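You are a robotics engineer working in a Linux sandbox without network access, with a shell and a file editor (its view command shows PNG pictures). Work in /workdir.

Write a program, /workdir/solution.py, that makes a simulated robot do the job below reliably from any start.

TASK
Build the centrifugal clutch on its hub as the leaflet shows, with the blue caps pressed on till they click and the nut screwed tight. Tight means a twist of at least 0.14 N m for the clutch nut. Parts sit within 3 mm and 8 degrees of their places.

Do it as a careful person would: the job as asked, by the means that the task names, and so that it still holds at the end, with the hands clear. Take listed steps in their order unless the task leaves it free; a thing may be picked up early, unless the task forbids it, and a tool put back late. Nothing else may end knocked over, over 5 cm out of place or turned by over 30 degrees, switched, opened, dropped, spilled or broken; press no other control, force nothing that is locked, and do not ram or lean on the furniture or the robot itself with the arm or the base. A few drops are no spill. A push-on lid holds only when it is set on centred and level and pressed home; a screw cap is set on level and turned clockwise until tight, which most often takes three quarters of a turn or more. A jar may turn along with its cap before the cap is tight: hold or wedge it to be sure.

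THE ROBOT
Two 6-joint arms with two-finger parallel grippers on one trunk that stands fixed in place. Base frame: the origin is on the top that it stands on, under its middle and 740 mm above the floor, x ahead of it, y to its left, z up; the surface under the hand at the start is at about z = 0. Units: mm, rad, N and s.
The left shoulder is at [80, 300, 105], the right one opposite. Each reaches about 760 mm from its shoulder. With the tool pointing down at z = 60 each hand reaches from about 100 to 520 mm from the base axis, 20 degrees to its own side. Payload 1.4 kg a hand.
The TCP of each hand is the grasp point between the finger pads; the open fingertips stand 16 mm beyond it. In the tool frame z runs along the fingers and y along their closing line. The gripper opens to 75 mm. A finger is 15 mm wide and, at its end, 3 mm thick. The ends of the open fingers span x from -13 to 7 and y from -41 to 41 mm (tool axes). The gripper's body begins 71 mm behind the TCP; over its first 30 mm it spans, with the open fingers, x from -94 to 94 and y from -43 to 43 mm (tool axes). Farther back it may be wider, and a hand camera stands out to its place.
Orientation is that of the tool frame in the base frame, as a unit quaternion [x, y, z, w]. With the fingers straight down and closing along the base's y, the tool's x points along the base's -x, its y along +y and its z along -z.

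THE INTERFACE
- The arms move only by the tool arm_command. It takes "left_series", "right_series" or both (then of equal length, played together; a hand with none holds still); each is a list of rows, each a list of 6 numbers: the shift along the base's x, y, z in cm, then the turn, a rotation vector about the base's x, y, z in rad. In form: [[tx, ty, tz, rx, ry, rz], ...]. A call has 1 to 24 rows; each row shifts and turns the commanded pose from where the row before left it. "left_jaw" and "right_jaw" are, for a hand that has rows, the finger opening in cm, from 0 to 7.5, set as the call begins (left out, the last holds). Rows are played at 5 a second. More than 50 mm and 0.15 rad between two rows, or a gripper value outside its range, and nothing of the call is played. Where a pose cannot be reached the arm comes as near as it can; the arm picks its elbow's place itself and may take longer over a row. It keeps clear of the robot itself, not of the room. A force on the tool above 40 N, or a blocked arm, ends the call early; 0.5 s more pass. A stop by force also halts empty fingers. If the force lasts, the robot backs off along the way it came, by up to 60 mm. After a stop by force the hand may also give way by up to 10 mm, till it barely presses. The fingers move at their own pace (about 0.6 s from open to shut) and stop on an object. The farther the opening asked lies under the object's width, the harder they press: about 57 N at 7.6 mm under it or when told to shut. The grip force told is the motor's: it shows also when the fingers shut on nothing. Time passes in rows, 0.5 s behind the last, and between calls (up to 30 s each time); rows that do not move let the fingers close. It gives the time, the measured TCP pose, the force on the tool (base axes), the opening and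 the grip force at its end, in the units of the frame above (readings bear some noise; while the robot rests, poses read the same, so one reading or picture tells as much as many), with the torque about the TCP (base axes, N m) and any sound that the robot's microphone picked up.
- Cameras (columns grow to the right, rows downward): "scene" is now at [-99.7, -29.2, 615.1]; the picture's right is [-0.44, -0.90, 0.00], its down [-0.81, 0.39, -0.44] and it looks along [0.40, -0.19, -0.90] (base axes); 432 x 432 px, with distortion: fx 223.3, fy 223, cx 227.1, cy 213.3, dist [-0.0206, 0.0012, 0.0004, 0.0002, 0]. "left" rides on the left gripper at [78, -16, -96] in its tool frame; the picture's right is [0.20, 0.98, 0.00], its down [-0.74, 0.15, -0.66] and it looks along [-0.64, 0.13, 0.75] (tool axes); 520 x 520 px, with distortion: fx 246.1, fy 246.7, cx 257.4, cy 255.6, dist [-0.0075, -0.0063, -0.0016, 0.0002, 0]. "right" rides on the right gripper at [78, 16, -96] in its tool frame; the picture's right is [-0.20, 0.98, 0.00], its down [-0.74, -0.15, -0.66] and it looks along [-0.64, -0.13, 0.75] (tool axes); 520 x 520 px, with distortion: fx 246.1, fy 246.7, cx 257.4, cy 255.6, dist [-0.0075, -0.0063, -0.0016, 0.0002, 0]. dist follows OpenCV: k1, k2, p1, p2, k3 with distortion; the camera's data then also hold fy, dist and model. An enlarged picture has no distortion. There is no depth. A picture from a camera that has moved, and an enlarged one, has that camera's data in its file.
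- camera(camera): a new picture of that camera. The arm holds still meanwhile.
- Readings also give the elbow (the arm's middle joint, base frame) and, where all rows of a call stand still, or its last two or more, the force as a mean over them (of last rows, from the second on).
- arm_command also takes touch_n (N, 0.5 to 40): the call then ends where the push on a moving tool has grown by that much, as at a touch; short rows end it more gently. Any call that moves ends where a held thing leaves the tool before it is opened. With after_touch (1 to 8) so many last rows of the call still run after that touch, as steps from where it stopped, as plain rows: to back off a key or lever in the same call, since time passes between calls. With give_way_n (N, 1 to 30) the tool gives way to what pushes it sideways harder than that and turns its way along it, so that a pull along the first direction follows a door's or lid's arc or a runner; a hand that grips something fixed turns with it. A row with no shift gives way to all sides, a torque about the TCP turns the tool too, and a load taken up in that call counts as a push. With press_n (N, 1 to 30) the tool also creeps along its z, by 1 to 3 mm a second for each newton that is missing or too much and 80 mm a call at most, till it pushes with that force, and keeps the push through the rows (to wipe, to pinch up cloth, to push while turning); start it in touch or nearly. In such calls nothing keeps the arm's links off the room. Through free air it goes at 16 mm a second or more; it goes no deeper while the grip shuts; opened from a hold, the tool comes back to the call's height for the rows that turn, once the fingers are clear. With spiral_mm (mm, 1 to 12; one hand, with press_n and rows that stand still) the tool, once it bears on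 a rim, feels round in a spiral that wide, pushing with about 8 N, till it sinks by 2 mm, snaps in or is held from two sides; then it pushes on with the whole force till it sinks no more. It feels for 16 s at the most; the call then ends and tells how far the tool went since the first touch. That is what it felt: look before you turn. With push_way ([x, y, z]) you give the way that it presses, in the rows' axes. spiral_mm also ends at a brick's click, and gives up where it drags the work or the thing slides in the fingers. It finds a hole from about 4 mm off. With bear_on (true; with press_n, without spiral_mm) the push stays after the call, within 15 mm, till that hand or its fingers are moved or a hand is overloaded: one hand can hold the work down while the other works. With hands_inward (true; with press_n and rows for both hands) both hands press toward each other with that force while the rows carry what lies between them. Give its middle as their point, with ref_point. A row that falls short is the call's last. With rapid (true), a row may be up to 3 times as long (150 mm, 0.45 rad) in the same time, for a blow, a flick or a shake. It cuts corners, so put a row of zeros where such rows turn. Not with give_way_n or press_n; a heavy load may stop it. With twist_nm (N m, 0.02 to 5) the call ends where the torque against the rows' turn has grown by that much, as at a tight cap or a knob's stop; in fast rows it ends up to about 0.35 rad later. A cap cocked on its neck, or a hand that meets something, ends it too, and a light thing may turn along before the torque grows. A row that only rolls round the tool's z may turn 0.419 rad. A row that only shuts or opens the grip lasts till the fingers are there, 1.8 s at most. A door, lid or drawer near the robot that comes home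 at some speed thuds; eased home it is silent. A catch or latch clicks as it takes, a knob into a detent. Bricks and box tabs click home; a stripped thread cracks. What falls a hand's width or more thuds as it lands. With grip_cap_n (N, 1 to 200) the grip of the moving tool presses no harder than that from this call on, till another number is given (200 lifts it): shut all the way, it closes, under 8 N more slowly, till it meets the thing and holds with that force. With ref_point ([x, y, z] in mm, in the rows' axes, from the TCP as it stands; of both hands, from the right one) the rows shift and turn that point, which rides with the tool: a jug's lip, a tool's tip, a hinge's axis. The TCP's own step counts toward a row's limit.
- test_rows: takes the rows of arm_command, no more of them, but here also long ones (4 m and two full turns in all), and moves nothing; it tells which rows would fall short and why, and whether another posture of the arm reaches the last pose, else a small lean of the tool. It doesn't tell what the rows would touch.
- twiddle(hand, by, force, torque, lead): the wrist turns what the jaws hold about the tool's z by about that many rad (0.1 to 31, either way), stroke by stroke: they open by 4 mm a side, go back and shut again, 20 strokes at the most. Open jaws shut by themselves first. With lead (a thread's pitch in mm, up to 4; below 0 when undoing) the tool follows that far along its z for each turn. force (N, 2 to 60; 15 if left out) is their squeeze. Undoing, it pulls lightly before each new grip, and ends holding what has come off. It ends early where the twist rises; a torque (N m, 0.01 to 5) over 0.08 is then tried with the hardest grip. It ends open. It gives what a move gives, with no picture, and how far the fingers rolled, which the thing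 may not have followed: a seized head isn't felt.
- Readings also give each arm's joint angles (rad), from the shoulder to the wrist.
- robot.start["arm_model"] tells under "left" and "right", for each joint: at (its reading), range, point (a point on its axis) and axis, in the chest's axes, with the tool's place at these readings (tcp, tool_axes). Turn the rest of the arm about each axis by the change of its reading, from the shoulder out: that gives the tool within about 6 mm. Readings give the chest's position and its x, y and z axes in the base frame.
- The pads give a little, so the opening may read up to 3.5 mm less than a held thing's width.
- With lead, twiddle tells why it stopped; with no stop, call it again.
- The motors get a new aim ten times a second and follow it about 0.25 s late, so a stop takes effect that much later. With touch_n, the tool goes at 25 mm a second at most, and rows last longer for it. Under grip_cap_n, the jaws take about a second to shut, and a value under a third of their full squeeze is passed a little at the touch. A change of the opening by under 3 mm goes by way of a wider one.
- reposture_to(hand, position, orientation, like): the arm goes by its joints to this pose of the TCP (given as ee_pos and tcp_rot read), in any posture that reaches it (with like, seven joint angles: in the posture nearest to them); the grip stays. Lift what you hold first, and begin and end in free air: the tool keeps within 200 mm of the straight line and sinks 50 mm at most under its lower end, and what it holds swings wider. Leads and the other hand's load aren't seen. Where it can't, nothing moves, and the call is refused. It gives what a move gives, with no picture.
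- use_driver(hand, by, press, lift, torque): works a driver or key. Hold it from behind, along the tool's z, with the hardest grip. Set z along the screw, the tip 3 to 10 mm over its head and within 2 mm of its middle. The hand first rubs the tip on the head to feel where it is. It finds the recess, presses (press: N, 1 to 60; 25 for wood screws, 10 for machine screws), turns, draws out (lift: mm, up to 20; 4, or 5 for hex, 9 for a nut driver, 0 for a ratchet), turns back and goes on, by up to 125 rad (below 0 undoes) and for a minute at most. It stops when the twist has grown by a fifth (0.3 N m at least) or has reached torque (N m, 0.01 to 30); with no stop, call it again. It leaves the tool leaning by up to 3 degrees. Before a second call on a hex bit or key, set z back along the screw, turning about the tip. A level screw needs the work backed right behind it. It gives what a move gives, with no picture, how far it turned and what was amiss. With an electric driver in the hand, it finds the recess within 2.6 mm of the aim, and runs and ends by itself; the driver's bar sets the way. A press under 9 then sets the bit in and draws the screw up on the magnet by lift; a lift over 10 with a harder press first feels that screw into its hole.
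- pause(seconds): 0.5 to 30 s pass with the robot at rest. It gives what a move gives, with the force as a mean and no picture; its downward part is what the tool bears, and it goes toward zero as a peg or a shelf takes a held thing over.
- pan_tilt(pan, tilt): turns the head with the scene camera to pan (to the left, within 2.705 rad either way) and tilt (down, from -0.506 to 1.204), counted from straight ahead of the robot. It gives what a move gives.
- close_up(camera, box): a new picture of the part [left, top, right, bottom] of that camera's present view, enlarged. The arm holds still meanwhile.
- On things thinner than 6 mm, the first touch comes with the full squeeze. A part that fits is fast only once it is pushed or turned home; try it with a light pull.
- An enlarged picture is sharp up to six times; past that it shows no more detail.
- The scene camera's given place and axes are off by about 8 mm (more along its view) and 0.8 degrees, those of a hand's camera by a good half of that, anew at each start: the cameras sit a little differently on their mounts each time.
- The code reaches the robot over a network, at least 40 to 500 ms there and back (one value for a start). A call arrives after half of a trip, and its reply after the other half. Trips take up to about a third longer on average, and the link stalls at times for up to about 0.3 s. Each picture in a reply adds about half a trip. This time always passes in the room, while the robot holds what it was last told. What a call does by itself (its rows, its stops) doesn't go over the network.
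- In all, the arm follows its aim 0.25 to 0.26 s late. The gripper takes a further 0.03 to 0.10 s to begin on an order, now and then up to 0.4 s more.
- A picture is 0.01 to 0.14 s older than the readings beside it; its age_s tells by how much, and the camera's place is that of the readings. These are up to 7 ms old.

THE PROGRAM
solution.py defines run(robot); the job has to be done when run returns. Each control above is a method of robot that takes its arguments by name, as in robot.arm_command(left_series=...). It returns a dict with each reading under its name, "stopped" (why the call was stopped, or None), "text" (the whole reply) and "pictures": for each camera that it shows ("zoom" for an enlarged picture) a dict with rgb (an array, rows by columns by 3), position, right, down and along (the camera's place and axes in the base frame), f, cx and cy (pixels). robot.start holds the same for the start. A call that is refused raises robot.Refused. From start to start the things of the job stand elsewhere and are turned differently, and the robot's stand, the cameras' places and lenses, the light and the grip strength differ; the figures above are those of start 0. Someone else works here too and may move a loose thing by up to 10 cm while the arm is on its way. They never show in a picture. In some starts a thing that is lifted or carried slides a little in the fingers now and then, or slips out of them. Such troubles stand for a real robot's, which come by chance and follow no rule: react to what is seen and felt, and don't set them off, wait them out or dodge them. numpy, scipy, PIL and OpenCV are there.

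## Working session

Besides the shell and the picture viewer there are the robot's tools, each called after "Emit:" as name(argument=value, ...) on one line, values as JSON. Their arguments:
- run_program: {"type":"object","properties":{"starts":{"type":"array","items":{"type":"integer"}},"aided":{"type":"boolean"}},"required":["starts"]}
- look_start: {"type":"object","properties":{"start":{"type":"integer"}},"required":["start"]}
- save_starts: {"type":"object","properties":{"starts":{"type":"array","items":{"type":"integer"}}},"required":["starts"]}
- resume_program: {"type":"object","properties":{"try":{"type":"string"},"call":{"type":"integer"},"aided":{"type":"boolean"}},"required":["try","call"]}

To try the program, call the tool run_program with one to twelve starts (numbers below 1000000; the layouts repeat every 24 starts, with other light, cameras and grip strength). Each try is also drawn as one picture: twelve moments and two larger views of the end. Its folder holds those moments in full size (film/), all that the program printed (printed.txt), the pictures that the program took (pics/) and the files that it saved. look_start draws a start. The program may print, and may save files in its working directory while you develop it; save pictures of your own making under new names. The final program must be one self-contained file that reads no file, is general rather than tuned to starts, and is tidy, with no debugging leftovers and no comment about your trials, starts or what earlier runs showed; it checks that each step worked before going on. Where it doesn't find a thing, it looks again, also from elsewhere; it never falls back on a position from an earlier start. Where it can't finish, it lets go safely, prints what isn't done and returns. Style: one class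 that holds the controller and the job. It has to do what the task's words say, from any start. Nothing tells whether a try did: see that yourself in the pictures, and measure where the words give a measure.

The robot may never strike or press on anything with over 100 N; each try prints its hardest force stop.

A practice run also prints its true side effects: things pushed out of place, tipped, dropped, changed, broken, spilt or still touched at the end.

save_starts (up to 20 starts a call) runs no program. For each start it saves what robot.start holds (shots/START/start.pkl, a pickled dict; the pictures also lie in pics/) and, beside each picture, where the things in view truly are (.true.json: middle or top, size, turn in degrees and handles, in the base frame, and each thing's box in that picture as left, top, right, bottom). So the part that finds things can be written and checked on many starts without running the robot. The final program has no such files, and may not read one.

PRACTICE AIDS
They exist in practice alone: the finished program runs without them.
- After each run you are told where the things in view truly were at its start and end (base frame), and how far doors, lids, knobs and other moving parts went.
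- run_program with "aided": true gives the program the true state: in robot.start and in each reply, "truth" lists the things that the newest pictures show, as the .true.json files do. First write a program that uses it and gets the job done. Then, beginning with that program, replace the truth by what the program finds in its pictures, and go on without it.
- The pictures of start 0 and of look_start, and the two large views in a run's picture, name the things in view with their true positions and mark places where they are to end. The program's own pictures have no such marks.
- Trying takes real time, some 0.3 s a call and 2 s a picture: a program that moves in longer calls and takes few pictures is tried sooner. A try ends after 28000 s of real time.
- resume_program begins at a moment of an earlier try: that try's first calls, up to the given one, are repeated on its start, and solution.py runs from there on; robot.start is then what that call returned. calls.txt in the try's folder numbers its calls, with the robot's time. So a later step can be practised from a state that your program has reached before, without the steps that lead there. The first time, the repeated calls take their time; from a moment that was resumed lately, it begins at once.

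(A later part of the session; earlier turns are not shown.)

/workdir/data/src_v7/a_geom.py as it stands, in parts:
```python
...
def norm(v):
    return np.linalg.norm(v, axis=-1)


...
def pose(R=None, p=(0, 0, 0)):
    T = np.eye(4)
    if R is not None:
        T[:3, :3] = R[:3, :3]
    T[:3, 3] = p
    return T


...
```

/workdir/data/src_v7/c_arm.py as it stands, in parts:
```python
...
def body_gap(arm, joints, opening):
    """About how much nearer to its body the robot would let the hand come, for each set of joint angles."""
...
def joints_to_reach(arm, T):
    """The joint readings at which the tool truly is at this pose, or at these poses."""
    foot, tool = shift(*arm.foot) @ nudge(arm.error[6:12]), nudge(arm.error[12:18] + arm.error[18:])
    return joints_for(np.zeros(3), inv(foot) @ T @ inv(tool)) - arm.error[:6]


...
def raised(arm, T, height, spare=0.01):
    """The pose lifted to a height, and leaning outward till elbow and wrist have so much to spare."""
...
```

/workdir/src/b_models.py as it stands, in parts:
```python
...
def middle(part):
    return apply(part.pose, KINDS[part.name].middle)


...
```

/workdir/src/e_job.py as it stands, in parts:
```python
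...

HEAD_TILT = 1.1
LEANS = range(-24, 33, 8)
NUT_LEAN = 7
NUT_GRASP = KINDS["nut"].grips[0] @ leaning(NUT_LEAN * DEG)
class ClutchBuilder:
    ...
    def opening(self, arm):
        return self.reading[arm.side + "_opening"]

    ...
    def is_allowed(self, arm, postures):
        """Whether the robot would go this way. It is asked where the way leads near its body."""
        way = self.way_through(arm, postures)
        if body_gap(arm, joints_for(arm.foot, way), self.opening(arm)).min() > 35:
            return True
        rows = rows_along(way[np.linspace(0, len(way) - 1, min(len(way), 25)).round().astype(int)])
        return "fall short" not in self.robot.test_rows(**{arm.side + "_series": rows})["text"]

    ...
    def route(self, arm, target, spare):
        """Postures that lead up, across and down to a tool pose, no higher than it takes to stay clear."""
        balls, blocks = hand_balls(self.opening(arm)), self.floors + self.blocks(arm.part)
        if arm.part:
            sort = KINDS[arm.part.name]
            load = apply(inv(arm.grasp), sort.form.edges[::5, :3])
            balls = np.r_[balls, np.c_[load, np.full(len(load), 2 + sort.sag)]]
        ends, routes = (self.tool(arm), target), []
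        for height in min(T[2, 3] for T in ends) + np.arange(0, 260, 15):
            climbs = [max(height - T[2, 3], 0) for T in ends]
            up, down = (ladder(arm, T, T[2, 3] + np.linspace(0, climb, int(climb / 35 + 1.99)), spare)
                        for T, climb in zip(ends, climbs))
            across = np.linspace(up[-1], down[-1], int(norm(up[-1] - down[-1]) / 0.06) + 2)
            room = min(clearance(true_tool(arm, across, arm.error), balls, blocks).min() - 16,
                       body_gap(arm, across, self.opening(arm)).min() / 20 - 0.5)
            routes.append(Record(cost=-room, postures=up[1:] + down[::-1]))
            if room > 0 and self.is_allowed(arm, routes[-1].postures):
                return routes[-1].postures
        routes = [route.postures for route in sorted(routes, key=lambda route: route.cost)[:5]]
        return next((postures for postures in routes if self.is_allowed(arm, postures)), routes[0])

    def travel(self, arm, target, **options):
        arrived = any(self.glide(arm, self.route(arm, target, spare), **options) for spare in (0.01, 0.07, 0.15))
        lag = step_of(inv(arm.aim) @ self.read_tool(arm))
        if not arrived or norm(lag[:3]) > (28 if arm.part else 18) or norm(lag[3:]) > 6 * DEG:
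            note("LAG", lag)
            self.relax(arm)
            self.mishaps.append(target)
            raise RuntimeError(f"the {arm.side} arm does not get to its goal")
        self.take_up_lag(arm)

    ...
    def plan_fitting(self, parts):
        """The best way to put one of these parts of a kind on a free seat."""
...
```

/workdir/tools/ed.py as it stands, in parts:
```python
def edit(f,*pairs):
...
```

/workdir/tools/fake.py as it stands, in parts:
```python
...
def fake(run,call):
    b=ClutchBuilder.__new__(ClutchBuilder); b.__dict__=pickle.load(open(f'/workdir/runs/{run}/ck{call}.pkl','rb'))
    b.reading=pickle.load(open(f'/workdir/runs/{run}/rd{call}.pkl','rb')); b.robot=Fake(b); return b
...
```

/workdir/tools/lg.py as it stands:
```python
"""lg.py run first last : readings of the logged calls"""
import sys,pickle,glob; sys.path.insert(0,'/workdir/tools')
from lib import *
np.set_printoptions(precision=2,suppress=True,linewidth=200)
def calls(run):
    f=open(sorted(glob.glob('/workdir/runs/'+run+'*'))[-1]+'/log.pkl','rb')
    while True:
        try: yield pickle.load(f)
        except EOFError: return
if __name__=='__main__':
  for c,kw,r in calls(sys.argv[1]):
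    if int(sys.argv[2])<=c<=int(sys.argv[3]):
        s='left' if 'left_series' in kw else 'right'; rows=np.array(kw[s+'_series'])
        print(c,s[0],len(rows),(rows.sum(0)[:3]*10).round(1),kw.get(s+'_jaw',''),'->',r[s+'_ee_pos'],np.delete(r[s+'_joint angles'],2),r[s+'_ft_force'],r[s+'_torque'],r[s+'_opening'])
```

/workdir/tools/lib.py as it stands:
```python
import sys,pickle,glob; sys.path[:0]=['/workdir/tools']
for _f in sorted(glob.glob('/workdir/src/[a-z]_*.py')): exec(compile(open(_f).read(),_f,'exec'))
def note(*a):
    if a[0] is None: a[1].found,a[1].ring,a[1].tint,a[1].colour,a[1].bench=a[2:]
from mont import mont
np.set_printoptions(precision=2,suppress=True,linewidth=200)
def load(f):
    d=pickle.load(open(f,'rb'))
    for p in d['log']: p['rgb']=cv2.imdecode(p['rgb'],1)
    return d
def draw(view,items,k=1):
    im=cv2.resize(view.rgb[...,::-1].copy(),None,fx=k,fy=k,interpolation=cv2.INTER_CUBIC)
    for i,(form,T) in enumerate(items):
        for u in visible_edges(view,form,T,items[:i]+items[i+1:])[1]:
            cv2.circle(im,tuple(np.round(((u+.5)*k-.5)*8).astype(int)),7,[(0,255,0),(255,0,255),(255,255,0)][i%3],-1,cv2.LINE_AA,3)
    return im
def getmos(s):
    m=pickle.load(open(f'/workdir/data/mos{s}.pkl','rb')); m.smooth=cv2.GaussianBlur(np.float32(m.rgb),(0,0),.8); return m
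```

```bash
cd /workdir && cat > /tmp/m.py <<'E'
import sys,glob,os; sys.path.insert(0,'/workdir/tools')
from lg import *
from collections import Counter
for d in sorted(glob.glob('runs/04[5-8]*')+glob.glob('runs/052*')):
    if not os.path.exists(d+'/log.pkl'): continue
    last=None
    for c,kw,r in calls(d[5:]):
        s='left' if 'left_series' in kw else 'right'
        j=np.delete(r[s+'_joint angles'],2)
        if abs(j[4])>1.15 and (last is None or norm(j-last)>.3 or 'leant' in r.get('text','')):
            print(d[5:],c,s[0],j,np.round(r[s+'_ee_pos']),r[s+'_opening'],'LEANT'*('leant' in r.get('text',''))); last=j
E
python3 /tmp/m.py; python3 tools/lg.py 048_start124 1010 1026 | cut -c1-250
```

```text
045_start43 526 r [-0.39  0.    1.79  1.41  1.53 -0.14] [ 260. -382.  136.] 27.7 
045_start43 527 r [-0.8  -0.07  2.05  1.25  1.52  0.38] [ 209. -418.   92.] 27.7 
045_start43 537 r [ 0.5   0.22  1.4   1.5   1.6  -0.94] [ 346. -190.  172.] 42.2 
045_start43 538 r [ 1.02  0.35  1.3   1.47  1.65 -1.46] [295. -21. 156.] 42.2 
045_start43 539 r [ 1.09  0.29  1.25  1.53  1.65 -1.07] [261. -28. 188.] 42.2 
046_start100 3 l [-0.01 -0.59  1.54  0.41  1.56 -0.  ] [340. 300. 524.] 74.9 
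046_start100 32 r [-0.39 -0.17  1.7   1.43  1.57 -0.04] [ 262. -386.  192.] 74.9 
046_start100 34 r [-0.92  0.17  1.89  0.92  1.58 -0.03] [ 244. -544.   61.] 23.0 
046_start100 43 r [-0.32  0.16  1.59  1.22  1.56 -0.1 ] [ 356. -400.  136.] 10.8 
046_start100 50 r [-0.3   0.16  1.83  0.96  1.55 -0.09] [ 358. -394.   76.] 10.8 
046_start100 57 r [-0.12  0.32  1.69  0.94  1.58  0.07] [ 411. -340.   62.] 16.9 
046_start100 66 r [-0.52  0.13  1.63  1.22  1.57 -0.13] [ 320. -454.  135.] 10.8 
046_start100 72 r [-0.51  0.14  1.84  0.98  1.56 -0.13] [ 324. -452.   79.] 10.8 
046_start100 79 r [-0.57  0.89  0.76  1.33  1.52 -0.38] [ 455. -562.   67.] 16.9 
046_start100 88 r [-0.32 -0.1   1.85  1.24  1.48 -0.81] [ 292. -396.  139.] 10.4 
046_start100 96 r [-0.33 -0.1   2.06  1.02  1.48 -0.81] [ 293. -397.   86.] 10.4 
046_start100 110 r [-0.84  0.7   1.15  1.25  1.59  0.05] [ 331. -605.   56.] 17.6 
046_start100 119 r [-0.53  0.11  1.67  1.32  1.57  0.04] [ 292. -433.  133.] 10.8 
046_start100 121 r [-0.53  0.12  1.89  1.08  1.57  0.03] [ 291. -433.   74.] 10.8 
046_start100 134 r [-0.39  1.01  0.58  1.42  1.71 -1.95] [ 532. -563.   69.] 16.9 
046_start100 142 r [-0.29  0.29  1.47  1.47  1.56  0.09] [ 332. -377.  134.] 10.4 
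046_start100 144 r [-0.29  0.32  1.7   1.23  1.57  0.09] [ 329. -377.   69.] 10.4 
046_start100 157 r [-0.64 -0.01  1.83  1.29  1.58  0.08] [ 249. -438.  126.] 16.6 
046_start100 165 r [-0.58 -0.25  2.26  0.88  1.4  -0.72] [ 253. -427.   68.] 16.6 
046_start100 175 r [-0.43  0.19  1.56  1.37  1.33 -1.61] [ 358. -439.  132.] 10.4 
046_start100 177 r [-0.42  0.19  1.8   1.12  1.33 -1.61] [ 357. -436.   72.] 10.4 
046_start100 191 r [ 0.2  -0.01  2.06  1.    1.69  1.16] [ 318. -228.   64.] 16.6 
046_start100 201 r [-0.26  0.05  1.72  1.21  1.59 -0.03] [ 329. -376.  135.] 29.2 
046_start100 204 r [-0.27  0.05  1.94  0.98  1.57 -0.04] [ 329. -378.   80.] 29.2 
046_start100 220 r [-0.18  0.89  0.8   1.3   1.6   0.32] [ 524. -379.   56.] 34.2 
046_start100 231 r [-0.53 -0.04  1.78  1.26  1.68  0.7 ] [ 289. -424.  141.] 29.2 
046_start100 234 r [-0.54 -0.04  2.02  1.01  1.68  0.7 ] [ 291. -426.   82.] 29.2 
046_start100 245 r [-0.41  0.57  1.34  1.19  1.58 -0.96] [ 409. -495.   62.] 34.9 
046_start100 256 r [ 1.28  0.07  2.06  0.94  1.55 -0.71] [159. -58.  45.] 28.4 
046_start100 261 r [ 1.16 -0.03  2.09  1.09  1.68  1.87] [146. -43.  64.] 40.3 
046_start100 272 r [-0.49  0.15  1.58  1.4   1.73  1.84] [ 355. -439.  141.] 29.2 
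046_start100 275 r [-0.49  0.16  1.81  1.17  1.72  1.84] [ 354. -438.   81.] 29.2 
046_start100 311 r [-0.02 -0.58  1.53  0.41  1.54  0.01] [ 342. -302.  526.] 34.9 
046_start100 330 r [-0.39  0.43  1.35  1.32  1.58 -0.73] [ 381. -465.  112.] 34.9 
046_start100 337 r [-0.95 -0.27  2.12  1.26  1.59  0.11] [ 159. -435.  109.] 34.9 
046_start100 344 r [-0.53  0.18  1.51  1.35  1.42 -1.2 ] [ 335. -478.  150.] 34.9 
046_start100 350 r [-0.58 -0.24  2.14  1.37  1.61 -0.21] [ 164. -387.  106.] 34.9 
046_start100 357 r [-0.93  0.29  1.35  0.98  1.82  0.42] [ 298. -657.  170.] 34.9 
046_start100 361 r [-0.29 -0.07  1.77  1.28  1.7   0.78] [ 313. -366.  152.] 34.9 
046_start100 367 r [-0.61 -0.39  2.24  1.23  1.76 -1.65] [ 172. -469.  110.] 34.9 
046_start100 374 r [-0.1   0.92  0.58  1.26  1.66  0.25] [ 577. -356.  103.] 34.9 
046_start100 381 r [-0.49  0.08  1.63  1.4   1.58  1.27] [ 332. -399.  153.] 34.9 
046_start100 387 r [-0.79  0.53  1.    1.25  2.    0.9 ] [ 353. -650.  171.] 34.9 
046_start100 391 r [ 0.36 -0.48  2.25  1.33  1.57 -0.32] [ 176. -272.  107.] 34.9 
046_start100 398 r [-0.72  0.82  0.77  1.33  2.27  1.32] [ 384. -685.  114.] 34.9 
046_start100 402 r [ 0.29  0.22  1.67  1.22  1.57 -0.04] [ 342. -218.  103.] 34.9 
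046_start100 409 r [ 0.58 -0.51  2.24  1.36  1.55 -0.81] [ 180. -257.  113.] 34.9 
046_start100 416 r [-0.57  0.04  1.67  1.29  1.45 -0.9 ] [ 295. -467.  151.] 34.9 
046_start100 422 r [-0.59  0.57  1.25  0.76  1.63  0.1 ] [ 477. -587.   98.] 34.9 
046_start100 429 r [ 1.01 -0.38  2.23  1.4   1.62 -0.36] [ 138. -222.  107.] 34.9 
046_start100 436 r [0.1  0.77 0.81 1.35 1.59 0.11] [ 515. -251.  107.] 34.9 
046_start100 443 r [ 1.39 -0.47  2.27  1.42  1.66 -0.68] [ 118. -210.  109.] 34.9 
046_start100 450 r [ 2.52 -0.24  2.2   1.42  1.43  0.41] [ -55. -268.  104.] 34.9 
046_start100 456 r [-0.14 -0.1   2.13  1.39  1.73 -0.44] [ 189. -363.   98.] 34.9 
046_start100 465 r [-0.01 -0.59  1.54  0.41  1.57  0.  ] [ 343. -302.  522.] 38.9 
046_start100 483 r [-0.33  0.34  1.48  1.29  1.57 -1.35] [ 388. -456.  112.] 38.9 
046_start100 490 r [-0.89 -0.25  2.1   1.25  1.58 -0.53] [ 154. -454.  110.] 38.9 
046_start100 496 r [-0.47  0.21  1.47  1.42  1.58  0.25] [ 324. -425.  154.] 38.9 
046_start100 502 r [-0.85  0.15  1.36  1.14  1.85  0.5 ] [ 292. -601.  211.] 38.9 
046_start100 505 r [ 0.15 -0.32  2.18  1.38  1.66 -0.52] [ 191. -317.  109.] 38.9 
046_start100 512 r [-0.12  0.04  1.71  1.32  1.74 -1.86] [ 361. -406.  157.] 38.9 
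046_start100 518 r [-0.25  0.92  0.62  1.23  1.17 -0.87] [ 586. -400.   97.] 38.9 
046_start100 524 r [ 1.6  -0.09  1.79  1.28  1.44 -0.07] [ 34. -58. 152.] 38.9 
046_start100 531 r [ 0.   -0.59  1.54  0.42  1.57 -0.  ] [ 340. -299.  523.] 42.8 
046_start100 549 r [-0.49  0.17  1.5   1.43  1.59  1.97] [ 377. -428.  160.] 42.8 
046_start100 556 r [-0.52 -0.36  2.15  1.31  1.58 -1.28] [ 191. -426.  117.] 42.8 
046_start100 564 r [-0.36  0.13  1.57  1.4   1.58 -1.73] [ 346. -455.  156.] 42.8 
046_start100 570 r [-0.68  0.34  1.43  0.94  2.17  0.91] [ 356. -622.  142.] 42.8 
046_start100 575 r [0.05 0.85 0.75 1.25 2.03 1.06] [ 576. -314.   94.] 42.8 
046_start100 581 r [ 1.78 -0.14  1.86  1.3   1.68  0.44] [ 14. -81. 146.] 42.8 
046_start100 587 r [ 0.01 -0.6   1.55  0.41  1.58  0.  ] [ 340. -298.  520.] 47.2 
046_start100 605 r [-0.53  0.24  1.41  1.45  1.59  1.23] [ 361. -433.  160.] 47.2 
046_start100 611 r [-1.06 -0.36  2.17  1.29  1.6   0.7 ] [ 156. -424.  111.] 47.2 
046_start100 618 r [-0.72 -0.07  1.81  1.33  1.42  1.75] [ 313. -431.  156.] 47.2 
046_start100 624 r [-0.53  0.3   1.35  1.18  2.23  1.14] [ 369. -564.  173.] 47.2 
046_start100 628 r [-0.68 -0.22  1.95  1.1   1.37 -0.64] [ 261. -456.  143.] 47.2 
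046_start100 634 r [-0.41  0.23  1.44  1.42  1.58 -0.4 ] [ 330. -437.  155.] 47.2 
046_start100 640 r [-0.14  0.78  0.66  1.31  1.53 -0.12] [ 547. -369.  143.] 47.2 
046_start100 645 r [ 1.7  -0.14  1.82  1.32  1.54  0.14] [ 22. -78. 156.] 47.2 
046_start101 3 l [ 0.   -0.6   1.54  0.41  1.57  0.  ] [340. 300. 523.] 75.0 
046_start101 29 l [ 0.84  0.12  1.48  1.18  1.49 -0.19] [286.  41. 178.] 75.0 
046_start101 31 l [0.08 0.17 1.86 0.99 1.61 0.04] [358. 282.  67.] 23.5 
046_start101 40 l [0.84 0.63 0.95 1.43 1.59 0.  ] [337.  -1. 134.] 10.9 
046_start101 47 l [ 0.84  0.61  1.21  1.19  1.59 -0.  ] [338.  -3.  76.] 10.9 
046_start101 54 l [ 0.1  -0.23  2.22  1.01  1.64  0.23] [258. 282.  72.] 16.8 
046_start101 65 l [ 1.    0.51  1.12  1.39  1.55 -0.35] [277. -19. 137.] 10.9 
046_start101 74 l [ 1.    0.49  1.38  1.16  1.54 -0.37] [278. -17.  79.] 10.9 
046_start101 81 l [ 1.05 -0.51  2.42  1.12  1.67  0.67] [118. 178.  65.] 16.8 
046_start101 89 l [ 0.96  0.77  0.69  1.47  1.59 -0.05] [321. -64. 139.] 10.4 
046_start101 99 l [ 0.96  0.79  0.97  1.24  1.59 -0.05] [320. -66.  62.] 10.4 
046_start101 105 l [ 0.   -0.6   1.55  0.41  1.57 -0.01] [339. 299. 520.] 17.3 
046_start101 106 r [0.78 0.22 1.33 1.4  1.58 0.09] [288. -71. 183.] 75.0 
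046_start101 108 r [ 0.51  0.3   1.76  1.11  1.53 -0.04] [ 313. -154.   55.] 23.3 
046_start101 116 r [0.67 0.59 1.02 1.48 1.51 0.23] [347. -45. 135.] 10.5 
046_start101 128 r [0.68 0.65 1.24 1.27 1.51 0.23] [347. -44.  58.] 10.5 
046_start101 134 r [0.94 0.82 0.94 1.4  1.52 0.74] [280.  69.  60.] 16.7 
046_start101 145 r [0.69 0.32 1.41 1.43 1.52 0.95] [283. -57. 139.] 10.5 
046_start101 147 r [0.69 0.33 1.64 1.19 1.51 0.94] [281. -60.  78.] 10.5 
046_start101 161 r [ 0.   -0.6   1.55  0.4   1.56  0.01] [ 340. -298.  524.] 17.5 
046_start101 162 l [ 0.18  0.55  1.38  1.2   1.6  -0.02] [422. 239.  61.] 17.3 
046_start101 170 l [0.83 0.59 1.01 1.53 1.58 0.51] [301.   7. 136.] 10.5 
046_start101 172 l [0.83 0.59 1.24 1.31 1.58 0.51] [302.   6.  76.] 10.5 
046_start101 186 l [1.4  0.72 1.06 1.26 1.69 0.78] [ 126. -135.   65.] 16.5 
046_start101 197 l [1.01 0.67 0.87 1.48 1.6  0.02] [281. -47. 137.] 28.9 
046_start101 200 l [1.01 0.61 1.18 1.22 1.58 0.01] [282. -48.  83.] 28.9 
046_start101 210 l [1.25 0.2  1.83 0.97 1.62 0.29] [154.   2.  64.] 34.9 
046_start101 218 l [0.83 0.56 1.03 1.45 1.67 0.43] [322.   8. 140.] 29.1 
046_start101 221 l [0.84 0.53 1.32 1.17 1.67 0.43] [322.   6.  76.] 29.1 
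046_start101 233 l [0.62 0.91 0.73 1.38 1.68 0.62] [440.  22.  64.] 34.0 
046_start101 243 l [ 0.94  0.66  0.9   1.45  1.47 -1.33] [344. -47. 132.] 28.6 
046_start101 263 l [ 0.02 -0.59  1.52  0.43  1.59 -0.02] [341. 298. 523.] 41.7 
046_start101 264 r [ 0.67  0.42  1.22  1.39  1.41 -0.74] [352. -71. 145.] 17.5 
046_start101 267 r [-0.49 -0.24  2.31  0.99  1.62  0.62] [ 230. -372.   52.] 17.5 
046_start101 275 r [0.77 0.42 1.26 1.39 1.62 0.77] [306. -33. 135.] 47.8 
046_start101 278 r [0.75 0.4  1.48 1.18 1.62 0.75] [309. -36.  87.] 47.8 
046_start101 294 r [ 1.09  0.4   1.6   1.15  1.51 -0.16] [209. -11.  61.] 24.7 
046_start101 305 r [ 1.02  0.35  1.38  1.43  1.52 -1.34] [272. -22. 131.] 12.2 
046_start101 316 r [ 1.01  0.35  1.6   1.2   1.52 -1.35] [273. -21.  77.] 12.2 
046_start101 323 r [ 0.9   0.5   1.31  1.35  1.53 -0.08] [276. -23.  97.] 2.4 
046_start101 331 r [-0.01 -0.6   1.55  0.41  1.57  0.  ] [ 339. -301.  522.] 2.4 
046_start101 332 l [-0.16  0.3   1.74  1.08  1.61 -0.02] [358. 356.  56.] 24.7 
046_start101 341 l [ 0.94  0.56  1.07  1.48  1.61 -1.46] [341.  -4. 137.] 12.1 
046_start101 354 l [0.75 0.53 1.11 1.47 1.59 1.38] [327.  -2. 136.] 2.0 
046_start101 355 l [0.73 0.53 1.26 1.34 1.59 1.64] [337.  -5.  95.] 2.0 
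046_start101 362 l [ 0.46 -0.1   2.17  0.96  1.69  0.59] [260. 196.  58.] 2.0 
046_start101 371 l [ 0.96  0.75  0.71  1.46  1.59 -0.04] [321. -63. 140.] 12.1 
046_start101 389 l [0.88 0.66 1.06 1.42 1.59 1.96] [317. -69.  95.] 2.4 
046_start101 399 l [ 0.01 -0.6   1.55  0.4   1.57  0.  ] [340. 299. 523.] 2.4 
046_start101 400 r [ 1.12  0.52  1.26  1.23  1.5  -0.12] [226.  55.  98.] 2.4 
046_start101 411 r [ 0.79  0.45  1.15  1.44  1.51 -0.01] [308. -35. 152.] 21.8 
046_start101 418 r [0.79 0.4  1.51 1.09 1.52 0.  ] [309. -36.  80.] 21.8 
046_start101 424 r [-0.11 -0.04  2.02  0.78  1.62  0.15] [ 366. -336.   90.] 27.7 
046_start101 435 r [ 0.73  0.23  1.45  1.24  1.23 -0.79] [307. -45. 154.] 42.3 
046_start101 448 r [ 0.74  0.21  1.7   0.95  1.23 -0.79] [310. -38.  96.] 42.3 
046_start101 455 r [-0.01 -0.6   1.55  0.4   1.56 -0.  ] [ 340. -301.  524.] 49.3 
046_start101 456 l [0.34 0.41 1.62 1.33 1.48 0.29] [313. 183.  67.] 2.4 
046_start101 466 l [0.9  0.65 0.92 1.46 1.62 0.41] [309. -28. 130.] 26.7 
046_start101 480 l [0.45 0.73 1.09 1.32 1.6  0.14] [425. 125.  58.] 29.8 
046_start101 489 l [1.26 0.29 1.84 1.01 1.6  0.18] [145.  20.  39.] 18.2 
046_start101 494 l [ 0.02 -0.59  1.53  0.41  1.58 -0.01] [339. 298. 526.] 30.3 
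046_start101 495 r [1.26 0.41 1.58 1.16 1.52 0.19] [144.  18.  64.] 30.3 
046_start101 505 r [ 0.92  0.32  1.41  1.43  1.52 -1.88] [307. -32. 134.] 18.2 
046_start101 517 r [ 0.8   0.57  1.1   1.49  1.53 -0.01] [311. -34. 122.] 18.2 
046_start101 518 r [0.67 0.34 1.45 1.37 1.51 1.7 ] [308. -33. 122.] 18.2 
046_start101 525 r [ 0.85  0.34  1.28  1.53  1.51 -1.15] [302. -68. 160.] 24.1 
046_start101 526 r [ 0.91  0.33  1.34  1.49  1.51 -1.89] [311. -32. 147.] 24.1 
046_start101 531 r [ 0.91  0.43  1.31  1.4   1.52 -1.2 ] [309. -31. 118.] 32.1 
046_start101 533 r [0.72 0.52 1.19 1.44 1.53 0.7 ] [312. -34. 121.] 17.9 
046_start101 534 r [0.67 0.34 1.46 1.37 1.52 1.71] [310. -36. 120.] 17.9 
046_start101 537 r [ 0.9   0.45  1.3   1.42  1.51 -1.19] [312. -34. 116.] 32.0 
046_start101 539 r [0.72 0.54 1.18 1.47 1.51 0.68] [308. -34. 119.] 18.2 
046_start101 540 r [0.68 0.36 1.44 1.39 1.51 1.7 ] [308. -32. 118.] 18.2 
046_start101 543 r [ 0.91  0.45  1.3   1.41  1.52 -1.2 ] [311. -32. 118.] 32.1 
046_start101 545 r [0.72 0.54 1.17 1.47 1.53 0.68] [311. -34. 121.] 18.0 
046_start101 546 r [0.68 0.35 1.44 1.39 1.52 1.7 ] [309. -34. 120.] 18.0 
046_start101 549 r [ 0.91  0.44  1.31  1.41  1.52 -1.2 ] [310. -32. 118.] 32.1 
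046_start101 551 r [0.72 0.53 1.18 1.46 1.52 0.69] [311. -34. 120.] 18.0 
046_start101 552 r [0.68 0.35 1.44 1.39 1.52 1.7 ] [309. -33. 120.] 18.0 
046_start101 555 r [ 0.9   0.45  1.31  1.4   1.51 -1.2 ] [312. -32. 115.] 32.1 
046_start101 557 r [0.72 0.53 1.18 1.46 1.52 0.69] [309. -34. 118.] 18.2 
046_start101 558 r [0.68 0.36 1.44 1.38 1.52 1.7 ] [309. -34. 117.] 18.2 
046_start101 561 r [ 0.91  0.44  1.32  1.4   1.52 -1.2 ] [311. -32. 117.] 32.1 
046_start101 563 r [0.72 0.52 1.2  1.45 1.53 0.7 ] [310. -34. 119.] 18.0 
046_start101 564 r [0.68 0.34 1.45 1.37 1.52 1.71] [309. -34. 119.] 18.2 
046_start101 567 r [ 0.91  0.45  1.31  1.4   1.52 -1.2 ] [311. -31. 115.] 32.1 
046_start101 569 r [0.72 0.53 1.19 1.45 1.53 0.69] [310. -34. 118.] 18.0 
046_start101 570 r [0.68 0.35 1.45 1.37 1.52 1.7 ] [310. -34. 117.] 18.0 
046_start101 573 r [ 0.91  0.44  1.33  1.39  1.52 -1.2 ] [310. -33. 113.] 32.1 
046_start101 575 r [0.72 0.53 1.2  1.45 1.52 0.69] [310. -34. 116.] 18.2 
046_start101 576 r [0.68 0.36 1.45 1.38 1.52 1.69] [308. -32. 116.] 18.2 
046_start101 579 r [ 0.9   0.45  1.31  1.4   1.52 -1.21] [313. -32. 114.] 32.1 
046_start101 581 r [0.72 0.52 1.2  1.44 1.53 0.69] [310. -34. 117.] 18.2 
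046_start101 582 r [0.68 0.35 1.46 1.37 1.53 1.71] [308. -33. 116.] 18.2 
046_start101 585 r [ 0.91  0.43  1.34  1.38  1.52 -1.2 ] [309. -32. 113.] 32.1 
046_start101 587 r [0.72 0.52 1.22 1.43 1.52 0.7 ] [310. -34. 116.] 18.0 
046_start101 588 r [0.68 0.34 1.47 1.35 1.52 1.71] [308. -33. 115.] 18.0 
046_start101 591 r [ 0.9   0.44  1.33  1.39  1.51 -1.2 ] [312. -33. 111.] 32.1 
046_start101 593 r [0.72 0.53 1.21 1.44 1.52 0.69] [309. -33. 114.] 18.2 
046_start101 594 r [0.69 0.43 1.36 1.38 1.52 1.26] [308. -33. 113.] 18.2 
046_start101 599 r [ 0.02 -0.6   1.55  0.41  1.59 -0.01] [ 339. -298.  523.] 32.1 
046_start102 3 l [ 0.   -0.6   1.55  0.41  1.58  0.  ] [339. 300. 523.] 74.9 
046_start102 28 r [ 0.5  -0.09  1.65  1.4   1.53 -0.19] [ 275. -185.  186.] 74.9 
046_start102 30 r [ 0.14 -0.01  2.1   0.97  1.59  0.29] [ 293. -256.   57.] 22.8 
046_start102 40 r [0.45 0.14 1.64 1.28 1.56 0.04] [ 315. -174.  132.] 10.9 
< truncated lines 190-4771 >
052_start159 703 r [0.74 0.46 1.27 1.38 1.6  0.65] [311. -39. 120.] 18.0 
052_start159 704 r [0.72 0.41 1.34 1.48 1.64 1.69] [310. -38. 119.] 18.3 
052_start159 707 r [ 0.84  0.41  1.34  1.4   1.4  -1.33] [314. -38. 116.] 32.1 
052_start159 709 r [0.74 0.45 1.29 1.36 1.61 0.65] [312. -40. 118.] 18.0 
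052_start159 710 r [0.72 0.41 1.36 1.47 1.66 1.69] [310. -39. 117.] 18.0 
052_start159 713 r [ 0.83  0.41  1.34  1.41  1.4  -1.34] [314. -40. 117.] 32.1 
052_start159 715 r [0.75 0.45 1.29 1.36 1.61 0.66] [310. -39. 118.] 18.0 
052_start159 716 r [0.72 0.4  1.36 1.46 1.65 1.69] [310. -38. 118.] 18.0 
052_start159 719 r [ 0.83  0.41  1.35  1.4   1.4  -1.33] [314. -41. 115.] 32.1 
052_start159 721 r [0.75 0.45 1.3  1.35 1.61 0.66] [311. -39. 117.] 18.0 
052_start159 722 r [0.73 0.4  1.36 1.46 1.66 1.69] [310. -38. 116.] 18.0 
052_start159 725 r [ 0.83  0.41  1.35  1.4   1.4  -1.34] [313. -40. 115.] 32.1 
052_start159 727 r [0.74 0.44 1.31 1.34 1.61 0.66] [311. -40. 116.] 18.0 
052_start159 728 r [0.73 0.4  1.37 1.45 1.66 1.69] [309. -38. 116.] 18.0 
052_start159 731 r [ 0.83  0.41  1.36  1.39  1.4  -1.33] [314. -40. 114.] 32.1 
052_start159 733 r [0.75 0.43 1.32 1.34 1.61 0.66] [310. -40. 116.] 18.0 
052_start159 734 r [0.73 0.4  1.37 1.45 1.66 1.69] [309. -38. 115.] 18.0 
052_start159 737 r [ 0.84  0.41  1.35  1.4   1.4  -1.33] [314. -40. 113.] 32.1 
052_start159 739 r [0.75 0.44 1.32 1.33 1.61 0.66] [311. -40. 115.] 18.0 
052_start159 740 r [0.73 0.4  1.38 1.45 1.66 1.69] [310. -39. 114.] 18.0 
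052_start159 743 r [ 0.83  0.41  1.36  1.39  1.39 -1.34] [313. -40. 112.] 32.1 
052_start159 745 r [0.74 0.44 1.32 1.34 1.61 0.65] [311. -40. 114.] 18.0 
052_start159 746 r [0.72 0.4  1.38 1.45 1.65 1.68] [311. -39. 113.] 18.0 
052_start159 749 r [ 0.83  0.41  1.36  1.39  1.4  -1.34] [314. -41. 112.] 32.1 
052_start159 751 r [0.75 0.44 1.32 1.34 1.6  0.65] [310. -40. 114.] 18.0 
052_start159 752 r [0.73 0.42 1.35 1.41 1.65 1.37] [310. -39. 114.] 18.0 
052_start159 757 r [-0.01 -0.59  1.54  0.41  1.55  0.  ] [ 340. -299.  525.] 32.1 
052_start172 3 l [ 0.01 -0.6   1.55  0.41  1.58  0.  ] [341. 299. 522.] 75.0 
052_start172 25 r [-0.52 -0.24  1.96  1.06  1.52 -0.16] [ 281. -426.  144.] 75.0 
052_start172 27 r [-0.11  0.34  1.67  0.96  1.58  0.07] [ 410. -339.   61.] 23.5 
052_start172 31 r [ 0.01 -0.6   1.55  0.39  1.58  0.  ] [ 340. -299.  525.] 23.5 
052_start172 44 r [ 0.11  0.46  1.48  1.02  1.57 -0.06] [ 446. -260.   64.] 23.5 
052_start172 52 r [-0.31  0.2   1.56  1.24  1.59  0.07] [ 359. -395.  133.] 11.0 
052_start172 58 r [-0.31  0.17  1.77  1.03  1.59  0.08] [ 357. -394.   87.] 11.0 
052_start172 68 r [-0.92  0.15  1.89  0.91  1.58 -0.04] [ 243. -548.   66.] 17.0 
052_start172 78 r [-0.52  0.13  1.63  1.22  1.58  0.04] [ 323. -450.  134.] 11.0 
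052_start172 89 r [-0.52  0.14  1.85  0.97  1.59  0.04] [ 324. -454.   78.] 11.0 
052_start172 96 r [-0.61  0.41  1.34  1.    1.61  0.08] [ 408. -548.  125.] 17.0 
052_start172 104 r [-0.56  0.87  0.79  1.4   1.46 -1.23] [ 453. -572.   70.] 17.0 
052_start172 113 r [-0.34 -0.07  1.81  1.28  1.46 -0.82] [ 294. -396.  139.] 10.2 
052_start172 115 r [-0.32 -0.08  2.04  1.05  1.47 -0.8 ] [ 294. -393.   86.] 10.2 
052_start172 128 r [-0.84  0.72  1.1   1.28  1.6   0.04] [ 332. -610.   59.] 17.2 
052_start172 138 r [-0.52  0.11  1.68  1.3   1.58  0.05] [ 294. -435.  131.] 10.5 
052_start172 140 r [-0.52  0.12  1.9   1.08  1.58  0.04] [ 290. -433.   73.] 10.5 
052_start172 152 r [-0.6  -0.25  2.25  0.89  1.38 -0.74] [ 251. -428.   70.] 16.5 
052_start172 162 r [-0.28 -0.07  1.86  1.08  1.55 -0.06] [ 326. -375.  133.] 10.5 
052_start172 164 r [-0.28 -0.07  2.09  0.82  1.55 -0.06] [ 328. -376.   73.] 10.5 
052_start172 177 r [-0.35  0.99  0.67  1.35  1.84 -1.93] [ 535. -562.   72.] 16.5 
052_start172 185 r [-0.35  0.95  0.9   1.16  1.83 -1.93] [ 532. -561.   33.] 10.5 
052_start172 188 r [-0.63  0.46  1.31  1.47  1.4   0.71] [ 362. -451.  125.] 10.5 
052_start172 191 r [-0.66  0.41  1.58  1.26  1.36  0.93] [ 356. -443.   76.] 10.5 
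052_start172 202 r [-0.1   0.21  1.98  1.13  1.23  1.05] [ 316. -232.   60.] 17.5 
052_start172 216 r [-0.02 -0.59  1.54  0.4   1.54  0.  ] [ 343. -300.  524.] 40.5 
052_start172 229 r [-0.16  0.83  0.88  1.25  1.64  0.36] [ 523. -370.   62.] 40.5 
052_start172 240 r [-0.54 -0.02  1.79  1.25  1.67  0.68] [ 291. -426.  135.] 29.5 
052_start172 243 r [-0.54 -0.02  2.02  1.    1.68  0.68] [ 290. -426.   77.] 29.5 
052_start172 255 r [-0.07  0.27  1.92  1.17  1.24  0.95] [ 319. -231.   57.] 33.5 
052_start172 269 r [-0.01 -0.59  1.54  0.4   1.56  0.  ] [ 340. -299.  526.] 40.5 
052_start172 282 r [ 0.67 -0.03  2.24  0.89  1.96 -1.48] [ 320. -226.   60.] 40.5 
052_start172 293 r [ 0.01 -0.59  1.55  0.41  1.58 -0.02] [ 345. -300.  517.] 40.5 
052_start172 307 r [ 0.22  0.08  1.75  1.26  1.57 -0.11] [ 315. -247.  120.] 40.5 
052_start172 315 r [0.25 0.01 2.07 0.97 1.67 0.99] [ 312. -215.   58.] 40.5 
052_start172 326 r [-0.27  0.04  1.72  1.21  1.58 -0.03] [ 330. -377.  136.] 29.2 
052_start172 329 r [-0.28  0.04  1.94  0.97  1.56 -0.04] [ 330. -378.   81.] 29.2 
052_start172 340 r [-0.56  0.49  1.45  1.17  1.59  1.61] [ 423. -482.   66.] 33.2 
052_start172 372 r [-0.03 -0.59  1.53  0.42  1.55  0.01] [ 340. -303.  525.] 33.2 
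052_start196 3 l [-0.01 -0.6   1.55  0.41  1.56  0.01] [340. 301. 522.] 75.1 
052_start196 32 r [-0.4  -0.04  1.57  1.42  1.57 -0.04] [ 295. -402.  195.] 75.1 
052_start196 34 r [-0.94  0.16  1.9   0.91  1.58 -0.04] [ 239. -548.   59.] 22.6 
052_start196 44 r [-0.3   0.15  1.6   1.21  1.57 -0.08] [ 358. -394.  137.] 10.7 
052_start196 53 r [-0.31  0.16  1.83  0.96  1.56 -0.1 ] [ 358. -396.   75.] 10.7 
052_start196 64 r [-0.1   0.35  1.83  0.79  1.56 -0.07] [ 404. -336.   19.] 22.9 
052_start196 70 r [-0.53  0.13  1.63  1.21  1.59  0.03] [ 321. -454.  135.] 10.7 
052_start196 77 r [-0.52  0.13  1.85  0.97  1.58  0.04] [ 324. -452.   80.] 10.7 
052_start196 84 r [-0.56  0.86  0.78  1.41  1.44 -1.22] [ 454. -568.   73.] 16.6 
052_start196 88 r [-0.56  0.83  1.01  1.21  1.45 -1.22] [ 450. -567.   29.] 22.6 
052_start196 94 r [-0.32 -0.1   1.85  1.28  1.47 -0.98] [ 291. -396.  139.] 10.4 
052_start196 103 r [-0.31 -0.08  2.06  1.05  1.47 -0.97] [ 293. -395.   82.] 10.4 
052_start196 110 r [-0.85  0.71  1.12  1.27  1.59  0.06] [ 331. -609.   59.] 17.0 
052_start196 119 r [-0.52  0.11  1.66  1.32  1.59  0.04] [ 295. -436.  136.] 10.7 
052_start196 121 r [-0.52  0.12  1.88  1.09  1.59  0.04] [ 292. -434.   77.] 10.7 
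052_start196 134 r [-0.58 -0.26  2.26  0.88  1.4  -0.7 ] [ 254. -426.   70.] 16.6 
052_start196 142 r [-0.29 -0.11  1.89  1.06  1.53 -0.08] [ 321. -376.  132.] 10.7 
052_start196 144 r [-0.29 -0.08  2.09  0.83  1.54 -0.07] [ 326. -377.   76.] 10.7 
052_start196 163 r [-0.35  1.02  0.6   1.39  1.83 -1.9 ] [ 535. -563.   70.] 16.6 
052_start196 167 r [-0.35  0.98  0.83  1.2   1.84 -1.89] [ 532. -562.   31.] 22.6 
052_start196 172 r [-0.19  0.38  1.4   1.45  1.8  -0.83] [ 362. -430.  135.] 10.4 
052_start196 180 r [-0.2   0.45  1.61  1.22  1.78 -0.85] [ 360. -430.   58.] 10.4 
052_start196 186 r [ 0.24 -0.03  2.08  0.99  1.71  1.2 ] [ 312. -220.   62.] 17.4 
052_start196 195 r [-0.27  0.04  1.74  1.2   1.57 -0.04] [ 329. -376.  134.] 28.9 
052_start196 198 r [-0.28  0.04  1.95  0.97  1.55 -0.05] [ 328. -376.   82.] 28.9 
052_start196 209 r [-0.17  0.87  0.81  1.29  1.63  0.35] [ 527. -374.   63.] 34.0 
052_start196 218 r [-0.54 -0.02  1.78  1.26  1.68  0.69] [ 291. -425.  136.] 28.9 
052_start196 221 r [-0.54 -0.04  2.02  1.01  1.68  0.7 ] [ 290. -425.   82.] 28.9 
052_start196 232 r [-0.57  0.47  1.48  1.14  1.59  1.59] [ 422. -484.   64.] 34.0 
052_start196 234 r [-0.41  0.55  1.38  1.16  1.59 -0.95] [ 406. -495.   58.] 34.0 
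052_start196 249 r [ 1.04 -0.27  2.38  0.97  1.55 -0.95] [ 178. -162.   42.] 28.5 
052_start196 255 r [ 0.32 -0.28  2.15  1.39  1.21  1.09] [ 175. -161.  131.] 40.3 
052_start196 256 r [ 0.3  -0.21  2.4   1.06  1.19  1.2 ] [ 182. -158.   59.] 40.3 
052_start196 269 r [ 0.   -0.59  1.53  0.41  1.57 -0.  ] [ 341. -299.  525.] 40.3 
052_start196 287 r [ 1.   -0.37  2.35  1.1   1.4  -1.51] [ 172. -152.   63.] 40.3 
052_start196 295 r [-0.39  0.18  1.56  1.33  1.44 -1.24] [ 351. -442.  138.] 29.2 
052_start196 298 r [-0.39  0.18  1.79  1.09  1.44 -1.23] [ 348. -440.   79.] 29.2 
052_start196 313 r [0.73 0.44 1.53 1.01 1.64 0.59] [339. -34.  59.] 34.0 
052_start196 324 r [-0.39  0.06  1.71  1.18  1.57 -0.08] [ 327. -413.  134.] 47.7 
052_start196 332 r [-0.4   0.07  1.93  0.95  1.56 -0.1 ] [ 326. -416.   79.] 47.7 
052_start196 339 r [-0.79  0.21  1.85  1.02  1.59 -0.05] [ 261. -510.   59.] 24.8 
052_start196 351 r [-0.26  0.3   1.44  1.37  1.58 -0.22] [ 362. -393.  134.] 12.2 
052_start196 356 r [-0.27  0.31  1.66  1.13  1.58 -0.24] [ 361. -396.   76.] 12.2 
052_start196 363 r [-0.31  0.29  1.6   1.2   1.59  0.07] [ 359. -396.   96.] 2.2 
052_start196 369 r [-0.89 -0.32  2.36  1.04  1.59  0.54] [ 176. -412.   55.] 2.2 
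052_start196 381 r [-0.66  0.12  1.65  1.33  1.59  1.3 ] [ 323. -453.  137.] 12.2 
052_start196 391 r [-0.66  0.15  1.84  1.11  1.59  1.29] [ 325. -456.   78.] 12.2 
052_start196 398 r [-0.52  0.26  1.63  1.2   1.58  0.04] [ 326. -453.   98.] 2.2 
052_start196 406 r [-1.06 -0.31  2.35  0.96  1.48 -0.85] [ 136. -476.   56.] 2.2 
052_start196 415 r [-0.39 -0.09  1.86  1.19  1.6   0.17] [ 291. -393.  133.] 12.2 
052_start196 422 r [-0.39 -0.07  2.06  0.96  1.61  0.16] [ 292. -395.   77.] 12.2 
052_start196 429 r [-0.31  0.04  1.89  1.16  1.57 -0.45] [ 295. -396.   96.] 2.2 
052_start196 436 r [-0.1   0.87  0.79  0.9   1.53 -0.06] [ 625. -354.   88.] 2.2 
052_start196 440 r [-0.1   0.82  1.05  0.65  1.53 -0.06] [ 624. -353.   47.] 33.3 
052_start196 445 r [ 0.69 -0.46  2.48  0.62  1.21 -0.58] [ 215. -124.   64.] 22.2 
052_start196 450 r [0.86 0.02 1.92 1.15 1.56 0.02] [ 218. -113.   94.] 34.0 
052_start196 459 r [-0.42  0.2   1.46  1.43  1.58  0.14] [ 327. -414.  159.] 21.8 
052_start196 472 r [-0.42  0.2   1.77  1.12  1.58  0.14] [ 327. -414.   81.] 21.8 
052_start196 479 r [ 2.12 -0.37  2.22  1.22  1.57  0.95] [ -59. -175.   99.] 27.8 
052_start196 487 r [-0.53  0.06  1.45  1.46  1.59  0.81] [ 323. -420.  199.] 42.5 
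052_start196 497 r [-0.51  0.13  1.78  1.18  1.59  0.84] [ 326. -415.   99.] 42.5 
052_start196 504 r [-0.52  0.77  1.03  1.28  1.6   1.96] [ 502. -512.   58.] 39.2 
052_start196 513 r [-0.4   0.2   1.57  1.33  1.58 -0.02] [ 327. -415.  132.] 26.6 
052_start196 530 r [-0.39  1.05  0.91  0.28  1.58  1.75] [ 717. -521.   57.] 39.6 
052_start196 533 r [-0.36  0.77  1.56 -0.13  1.58  1.76] [ 658. -482.   37.] 0.0 
052_start196 537 r [-0.01 -0.59  1.52  0.42  1.55  0.01] [ 339. -300.  529.] 0.0 
052_start196 555 r [-0.34  0.81  1.21  0.21  1.6   0.72] [ 660. -489.   62.] 40.0 
052_start196 559 r [-0.33  0.6   1.72 -0.14  1.62  0.75] [ 606. -460.   34.] 0.0 
052_start196 563 r [-0.03 -0.59  1.53  0.4   1.54  0.02] [ 340. -303.  530.] 0.0 
052_start196 581 r [-0.26  0.85  0.93  0.76  1.65  0.12] [ 609. -454.   62.] 0.0 
052_start196 592 r [ 1.07 -0.31  2.47  0.64  2.04  1.04] [ 210. -115.   36.] 18.1 
052_start196 597 r [ 0.87 -0.07  2.13  0.91  1.54 -0.13] [ 218. -112.   63.] 30.3 
052_start196 605 r [-0.34  0.02  1.75  1.39  1.46 -1.89] [ 324. -419.  135.] 18.1 
052_start196 613 r [-0.4   0.07  1.76  1.15  1.59  0.06] [ 324. -414.  121.] 18.1 
052_start196 614 r [-0.47  0.01  1.81  1.29  1.72  1.74] [ 328. -414.  121.] 18.1 
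052_start196 621 r [-0.36  0.02  1.65  1.47  1.51 -1.22] [ 294. -420.  162.] 24.4 
052_start196 622 r [-0.33  0.02  1.71  1.41  1.46 -1.86] [ 325. -416.  146.] 24.4 
052_start196 627 r [-0.33  0.04  1.8   1.24  1.45 -1.26] [ 323. -413.  118.] 32.2 
052_start196 629 r [-0.45  0.08  1.75  1.19  1.67  0.71] [ 327. -415.  118.] 18.1 
052_start196 630 r [-0.48  0.04  1.79  1.31  1.71  1.73] [ 327. -416.  118.] 18.1 
052_start196 633 r [-0.33  0.06  1.77  1.24  1.47 -1.25] [ 327. -418.  120.] 32.2 
052_start196 635 r [-0.44  0.06  1.77  1.18  1.68  0.71] [ 326. -414.  120.] 18.1 
052_start196 636 r [-0.47  0.02  1.81  1.29  1.72  1.74] [ 327. -415.  120.] 18.1 
052_start196 639 r [-0.34  0.04  1.79  1.23  1.46 -1.25] [ 324. -415.  120.] 32.2 
052_start196 641 r [-0.44  0.07  1.76  1.18  1.68  0.71] [ 326. -413.  119.] 18.1 
052_start196 642 r [-0.47  0.02  1.81  1.29  1.72  1.74] [ 327. -414.  119.] 18.1 
052_start196 645 r [-0.33  0.04  1.78  1.24  1.46 -1.25] [ 326. -415.  120.] 32.2 
052_start196 647 r [-0.44  0.06  1.77  1.17  1.68  0.71] [ 326. -414.  119.] 18.1 
052_start196 648 r [-0.47  0.02  1.81  1.29  1.72  1.74] [ 327. -415.  119.] 18.1 
052_start196 651 r [-0.33  0.04  1.79  1.24  1.46 -1.25] [ 324. -414.  119.] 32.2 
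052_start196 653 r [-0.44  0.06  1.77  1.16  1.68  0.72] [ 326. -414.  118.] 18.1 
052_start196 654 r [-0.47  0.03  1.81  1.29  1.73  1.74] [ 327. -415.  118.] 18.1 
052_start196 657 r [-0.33  0.04  1.79  1.23  1.45 -1.25] [ 325. -415.  118.] 32.2 
052_start196 659 r [-0.45  0.06  1.78  1.16  1.67  0.71] [ 326. -414.  117.] 18.1 
052_start196 660 r [-0.47  0.02  1.81  1.29  1.72  1.74] [ 327. -415.  117.] 18.1 
052_start196 663 r [-0.33  0.04  1.8   1.23  1.46 -1.26] [ 324. -416.  117.] 32.2 
052_start196 665 r [-0.45  0.07  1.77  1.17  1.67  0.71] [ 325. -413.  116.] 18.1 
052_start196 666 r [-0.47  0.03  1.81  1.28  1.71  1.74] [ 328. -415.  116.] 18.1 
052_start196 669 r [-0.33  0.04  1.8   1.23  1.46 -1.25] [ 326. -414.  117.] 32.2 
052_start196 671 r [-0.45  0.06  1.78  1.15  1.67  0.71] [ 326. -414.  116.] 18.1 
052_start196 672 r [-0.47  0.02  1.82  1.28  1.72  1.74] [ 327. -416.  116.] 18.1 
052_start196 675 r [-0.33  0.04  1.81  1.22  1.46 -1.25] [ 324. -416.  115.] 32.2 
052_start196 677 r [-0.44  0.06  1.79  1.16  1.67  0.71] [ 326. -413.  114.] 18.1 
052_start196 678 r [-0.47  0.02  1.83  1.27  1.72  1.75] [ 327. -415.  114.] 18.1 
052_start196 681 r [-0.33  0.04  1.8   1.22  1.45 -1.25] [ 325. -414.  115.] 32.2 
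052_start196 683 r [-0.44  0.07  1.78  1.15  1.68  0.71] [ 326. -415.  114.] 18.1 
052_start196 684 r [-0.47  0.03  1.82  1.28  1.72  1.74] [ 326. -416.  114.] 18.1 
052_start196 687 r [-0.33  0.04  1.81  1.21  1.46 -1.25] [ 324. -416.  114.] 32.2 
052_start196 689 r [-0.44  0.06  1.79  1.15  1.68  0.71] [ 326. -413.  114.] 18.1 
052_start196 690 r [-0.46  0.04  1.81  1.22  1.72  1.36] [ 327. -414.  114.] 18.1 
052_start196 695 r [-0.02 -0.6   1.56  0.4   1.55  0.01] [ 341. -302.  521.] 32.2 
1013 r 24 [-47.8 610.8 167.2]  -> [310.9, -72.0, 278.3] [0.92 0.1  1.15 1.42 2.09 0.57] [1.0, -0.2, 0.6] [0.02, 0.02, 0.04] 33.3
1014 r 24 [-397.5  -84.6  -98.8]  -> [-87.3, -157.8, 181.5] [ 2.56 -0.13  1.73  1.49  1.74 -0.21] [-1.8, 1.0, 0.7] [0.0, -0.05, 0.01] 33.3
1015 r 6 [ -1.   -0.1 -77.6]  -> [-87.6, -157.8, 102.6] [ 2.51  0.14  1.84  1.42  1.67 -0.26] [0.9, -0.2, -0.4] [0.02, 0.03, -0.01] 33.3
1026 r 24 [ 74.4 -24.1  22.1]  -> [-13.2, -182.1, 125.2] [ 1.42 -0.46  2.28  1.45  1.24  1.04] [-1.1, -0.1, 0.4] [0.06, 0.04, -0.05] 33.3
```

```bash
cd /workdir && cat > /tmp/e.py <<'E'
import sys; sys.path.insert(0,'/workdir/tools')
from ed import edit
edit('src/e_job.py','''        routes = [route.postures for route in sorted(routes, key=lambda route: route.cost)[:5]]
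        return next((postures for postures in routes if self.is_allowed(arm, postures)), routes[0])
''','''        routes = [route.postures for route in sorted(routes, key=lambda route: route.cost)[:5]]
        allowed = next((postures for postures in routes if self.is_allowed(arm, postures)), None)
        if not allowed and body_gap(arm, routes[0][-1], self.opening(arm)) < NEAR_BODY:
            self.mishaps.append(target)
            raise RuntimeError(f"the {arm.side} arm would meet the robot's body")
        return allowed or routes[0]
''','''self.opening(arm)).min() > 35:
            return True''','''self.opening(arm)).min() > NEAR_BODY:
            return True''','''HEAD_TILT = 1.1
''','''HEAD_TILT = 1.1
NEAR_BODY = 35
''','''        if not arrived or norm(lag[:3]) > (28 if arm.part else 18) or norm(lag[3:]) > 6 * DEG:
''','''        sag = 10 + KINDS[arm.part.name].sag / 2 if arm.part else 0
        if not arrived or norm(lag[:3]) > 18 + sag or norm(lag[3:]) > (6 + sag / 10) * DEG:
''')
E
python3 /tmp/e.py; python3 - <<'E'
import sys; sys.path.insert(0,'/workdir/tools')
from fake import *
import glob
ck=max(k for k in (int(f.split('/ck')[1][:-4]) for f in glob.glob('/workdir/runs/052_start159/ck*')) if k<=386)
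b=fake('052_start159',ck); ps=[p for p in b.loose if p.name=='cap']; print(ck,[middle(p) for p in ps])
pl=b.plan_fitting(ps); a=pl.arm; T=pl.part.pose@pl.taking; print(pl.cost,a.side,T[:3])
for h in (0,20,40,60): print(h, body_gap(a,joints_to_reach(a,raised(a,T,T[2,3]+h)),24), body_gap(a,joints_to_reach(a,raised(a,T,T[2,3]+h)),2))
E
```

```text
386 [array([ 38.35, 181.1 ,   5.01])]
4.841702287870483 left [[ -0.     1.     0.    38.34]
 [  0.91  -0.     0.41 175.7 ]
 [  0.41   0.    -0.91  18.34]]
0 5.091183461093266 7.398545619794788
20 3.955867735357238 10.708707425568988
40 8.90498841070773 15.178041710240208
60 18.79408405490085 24.30199109763538
```

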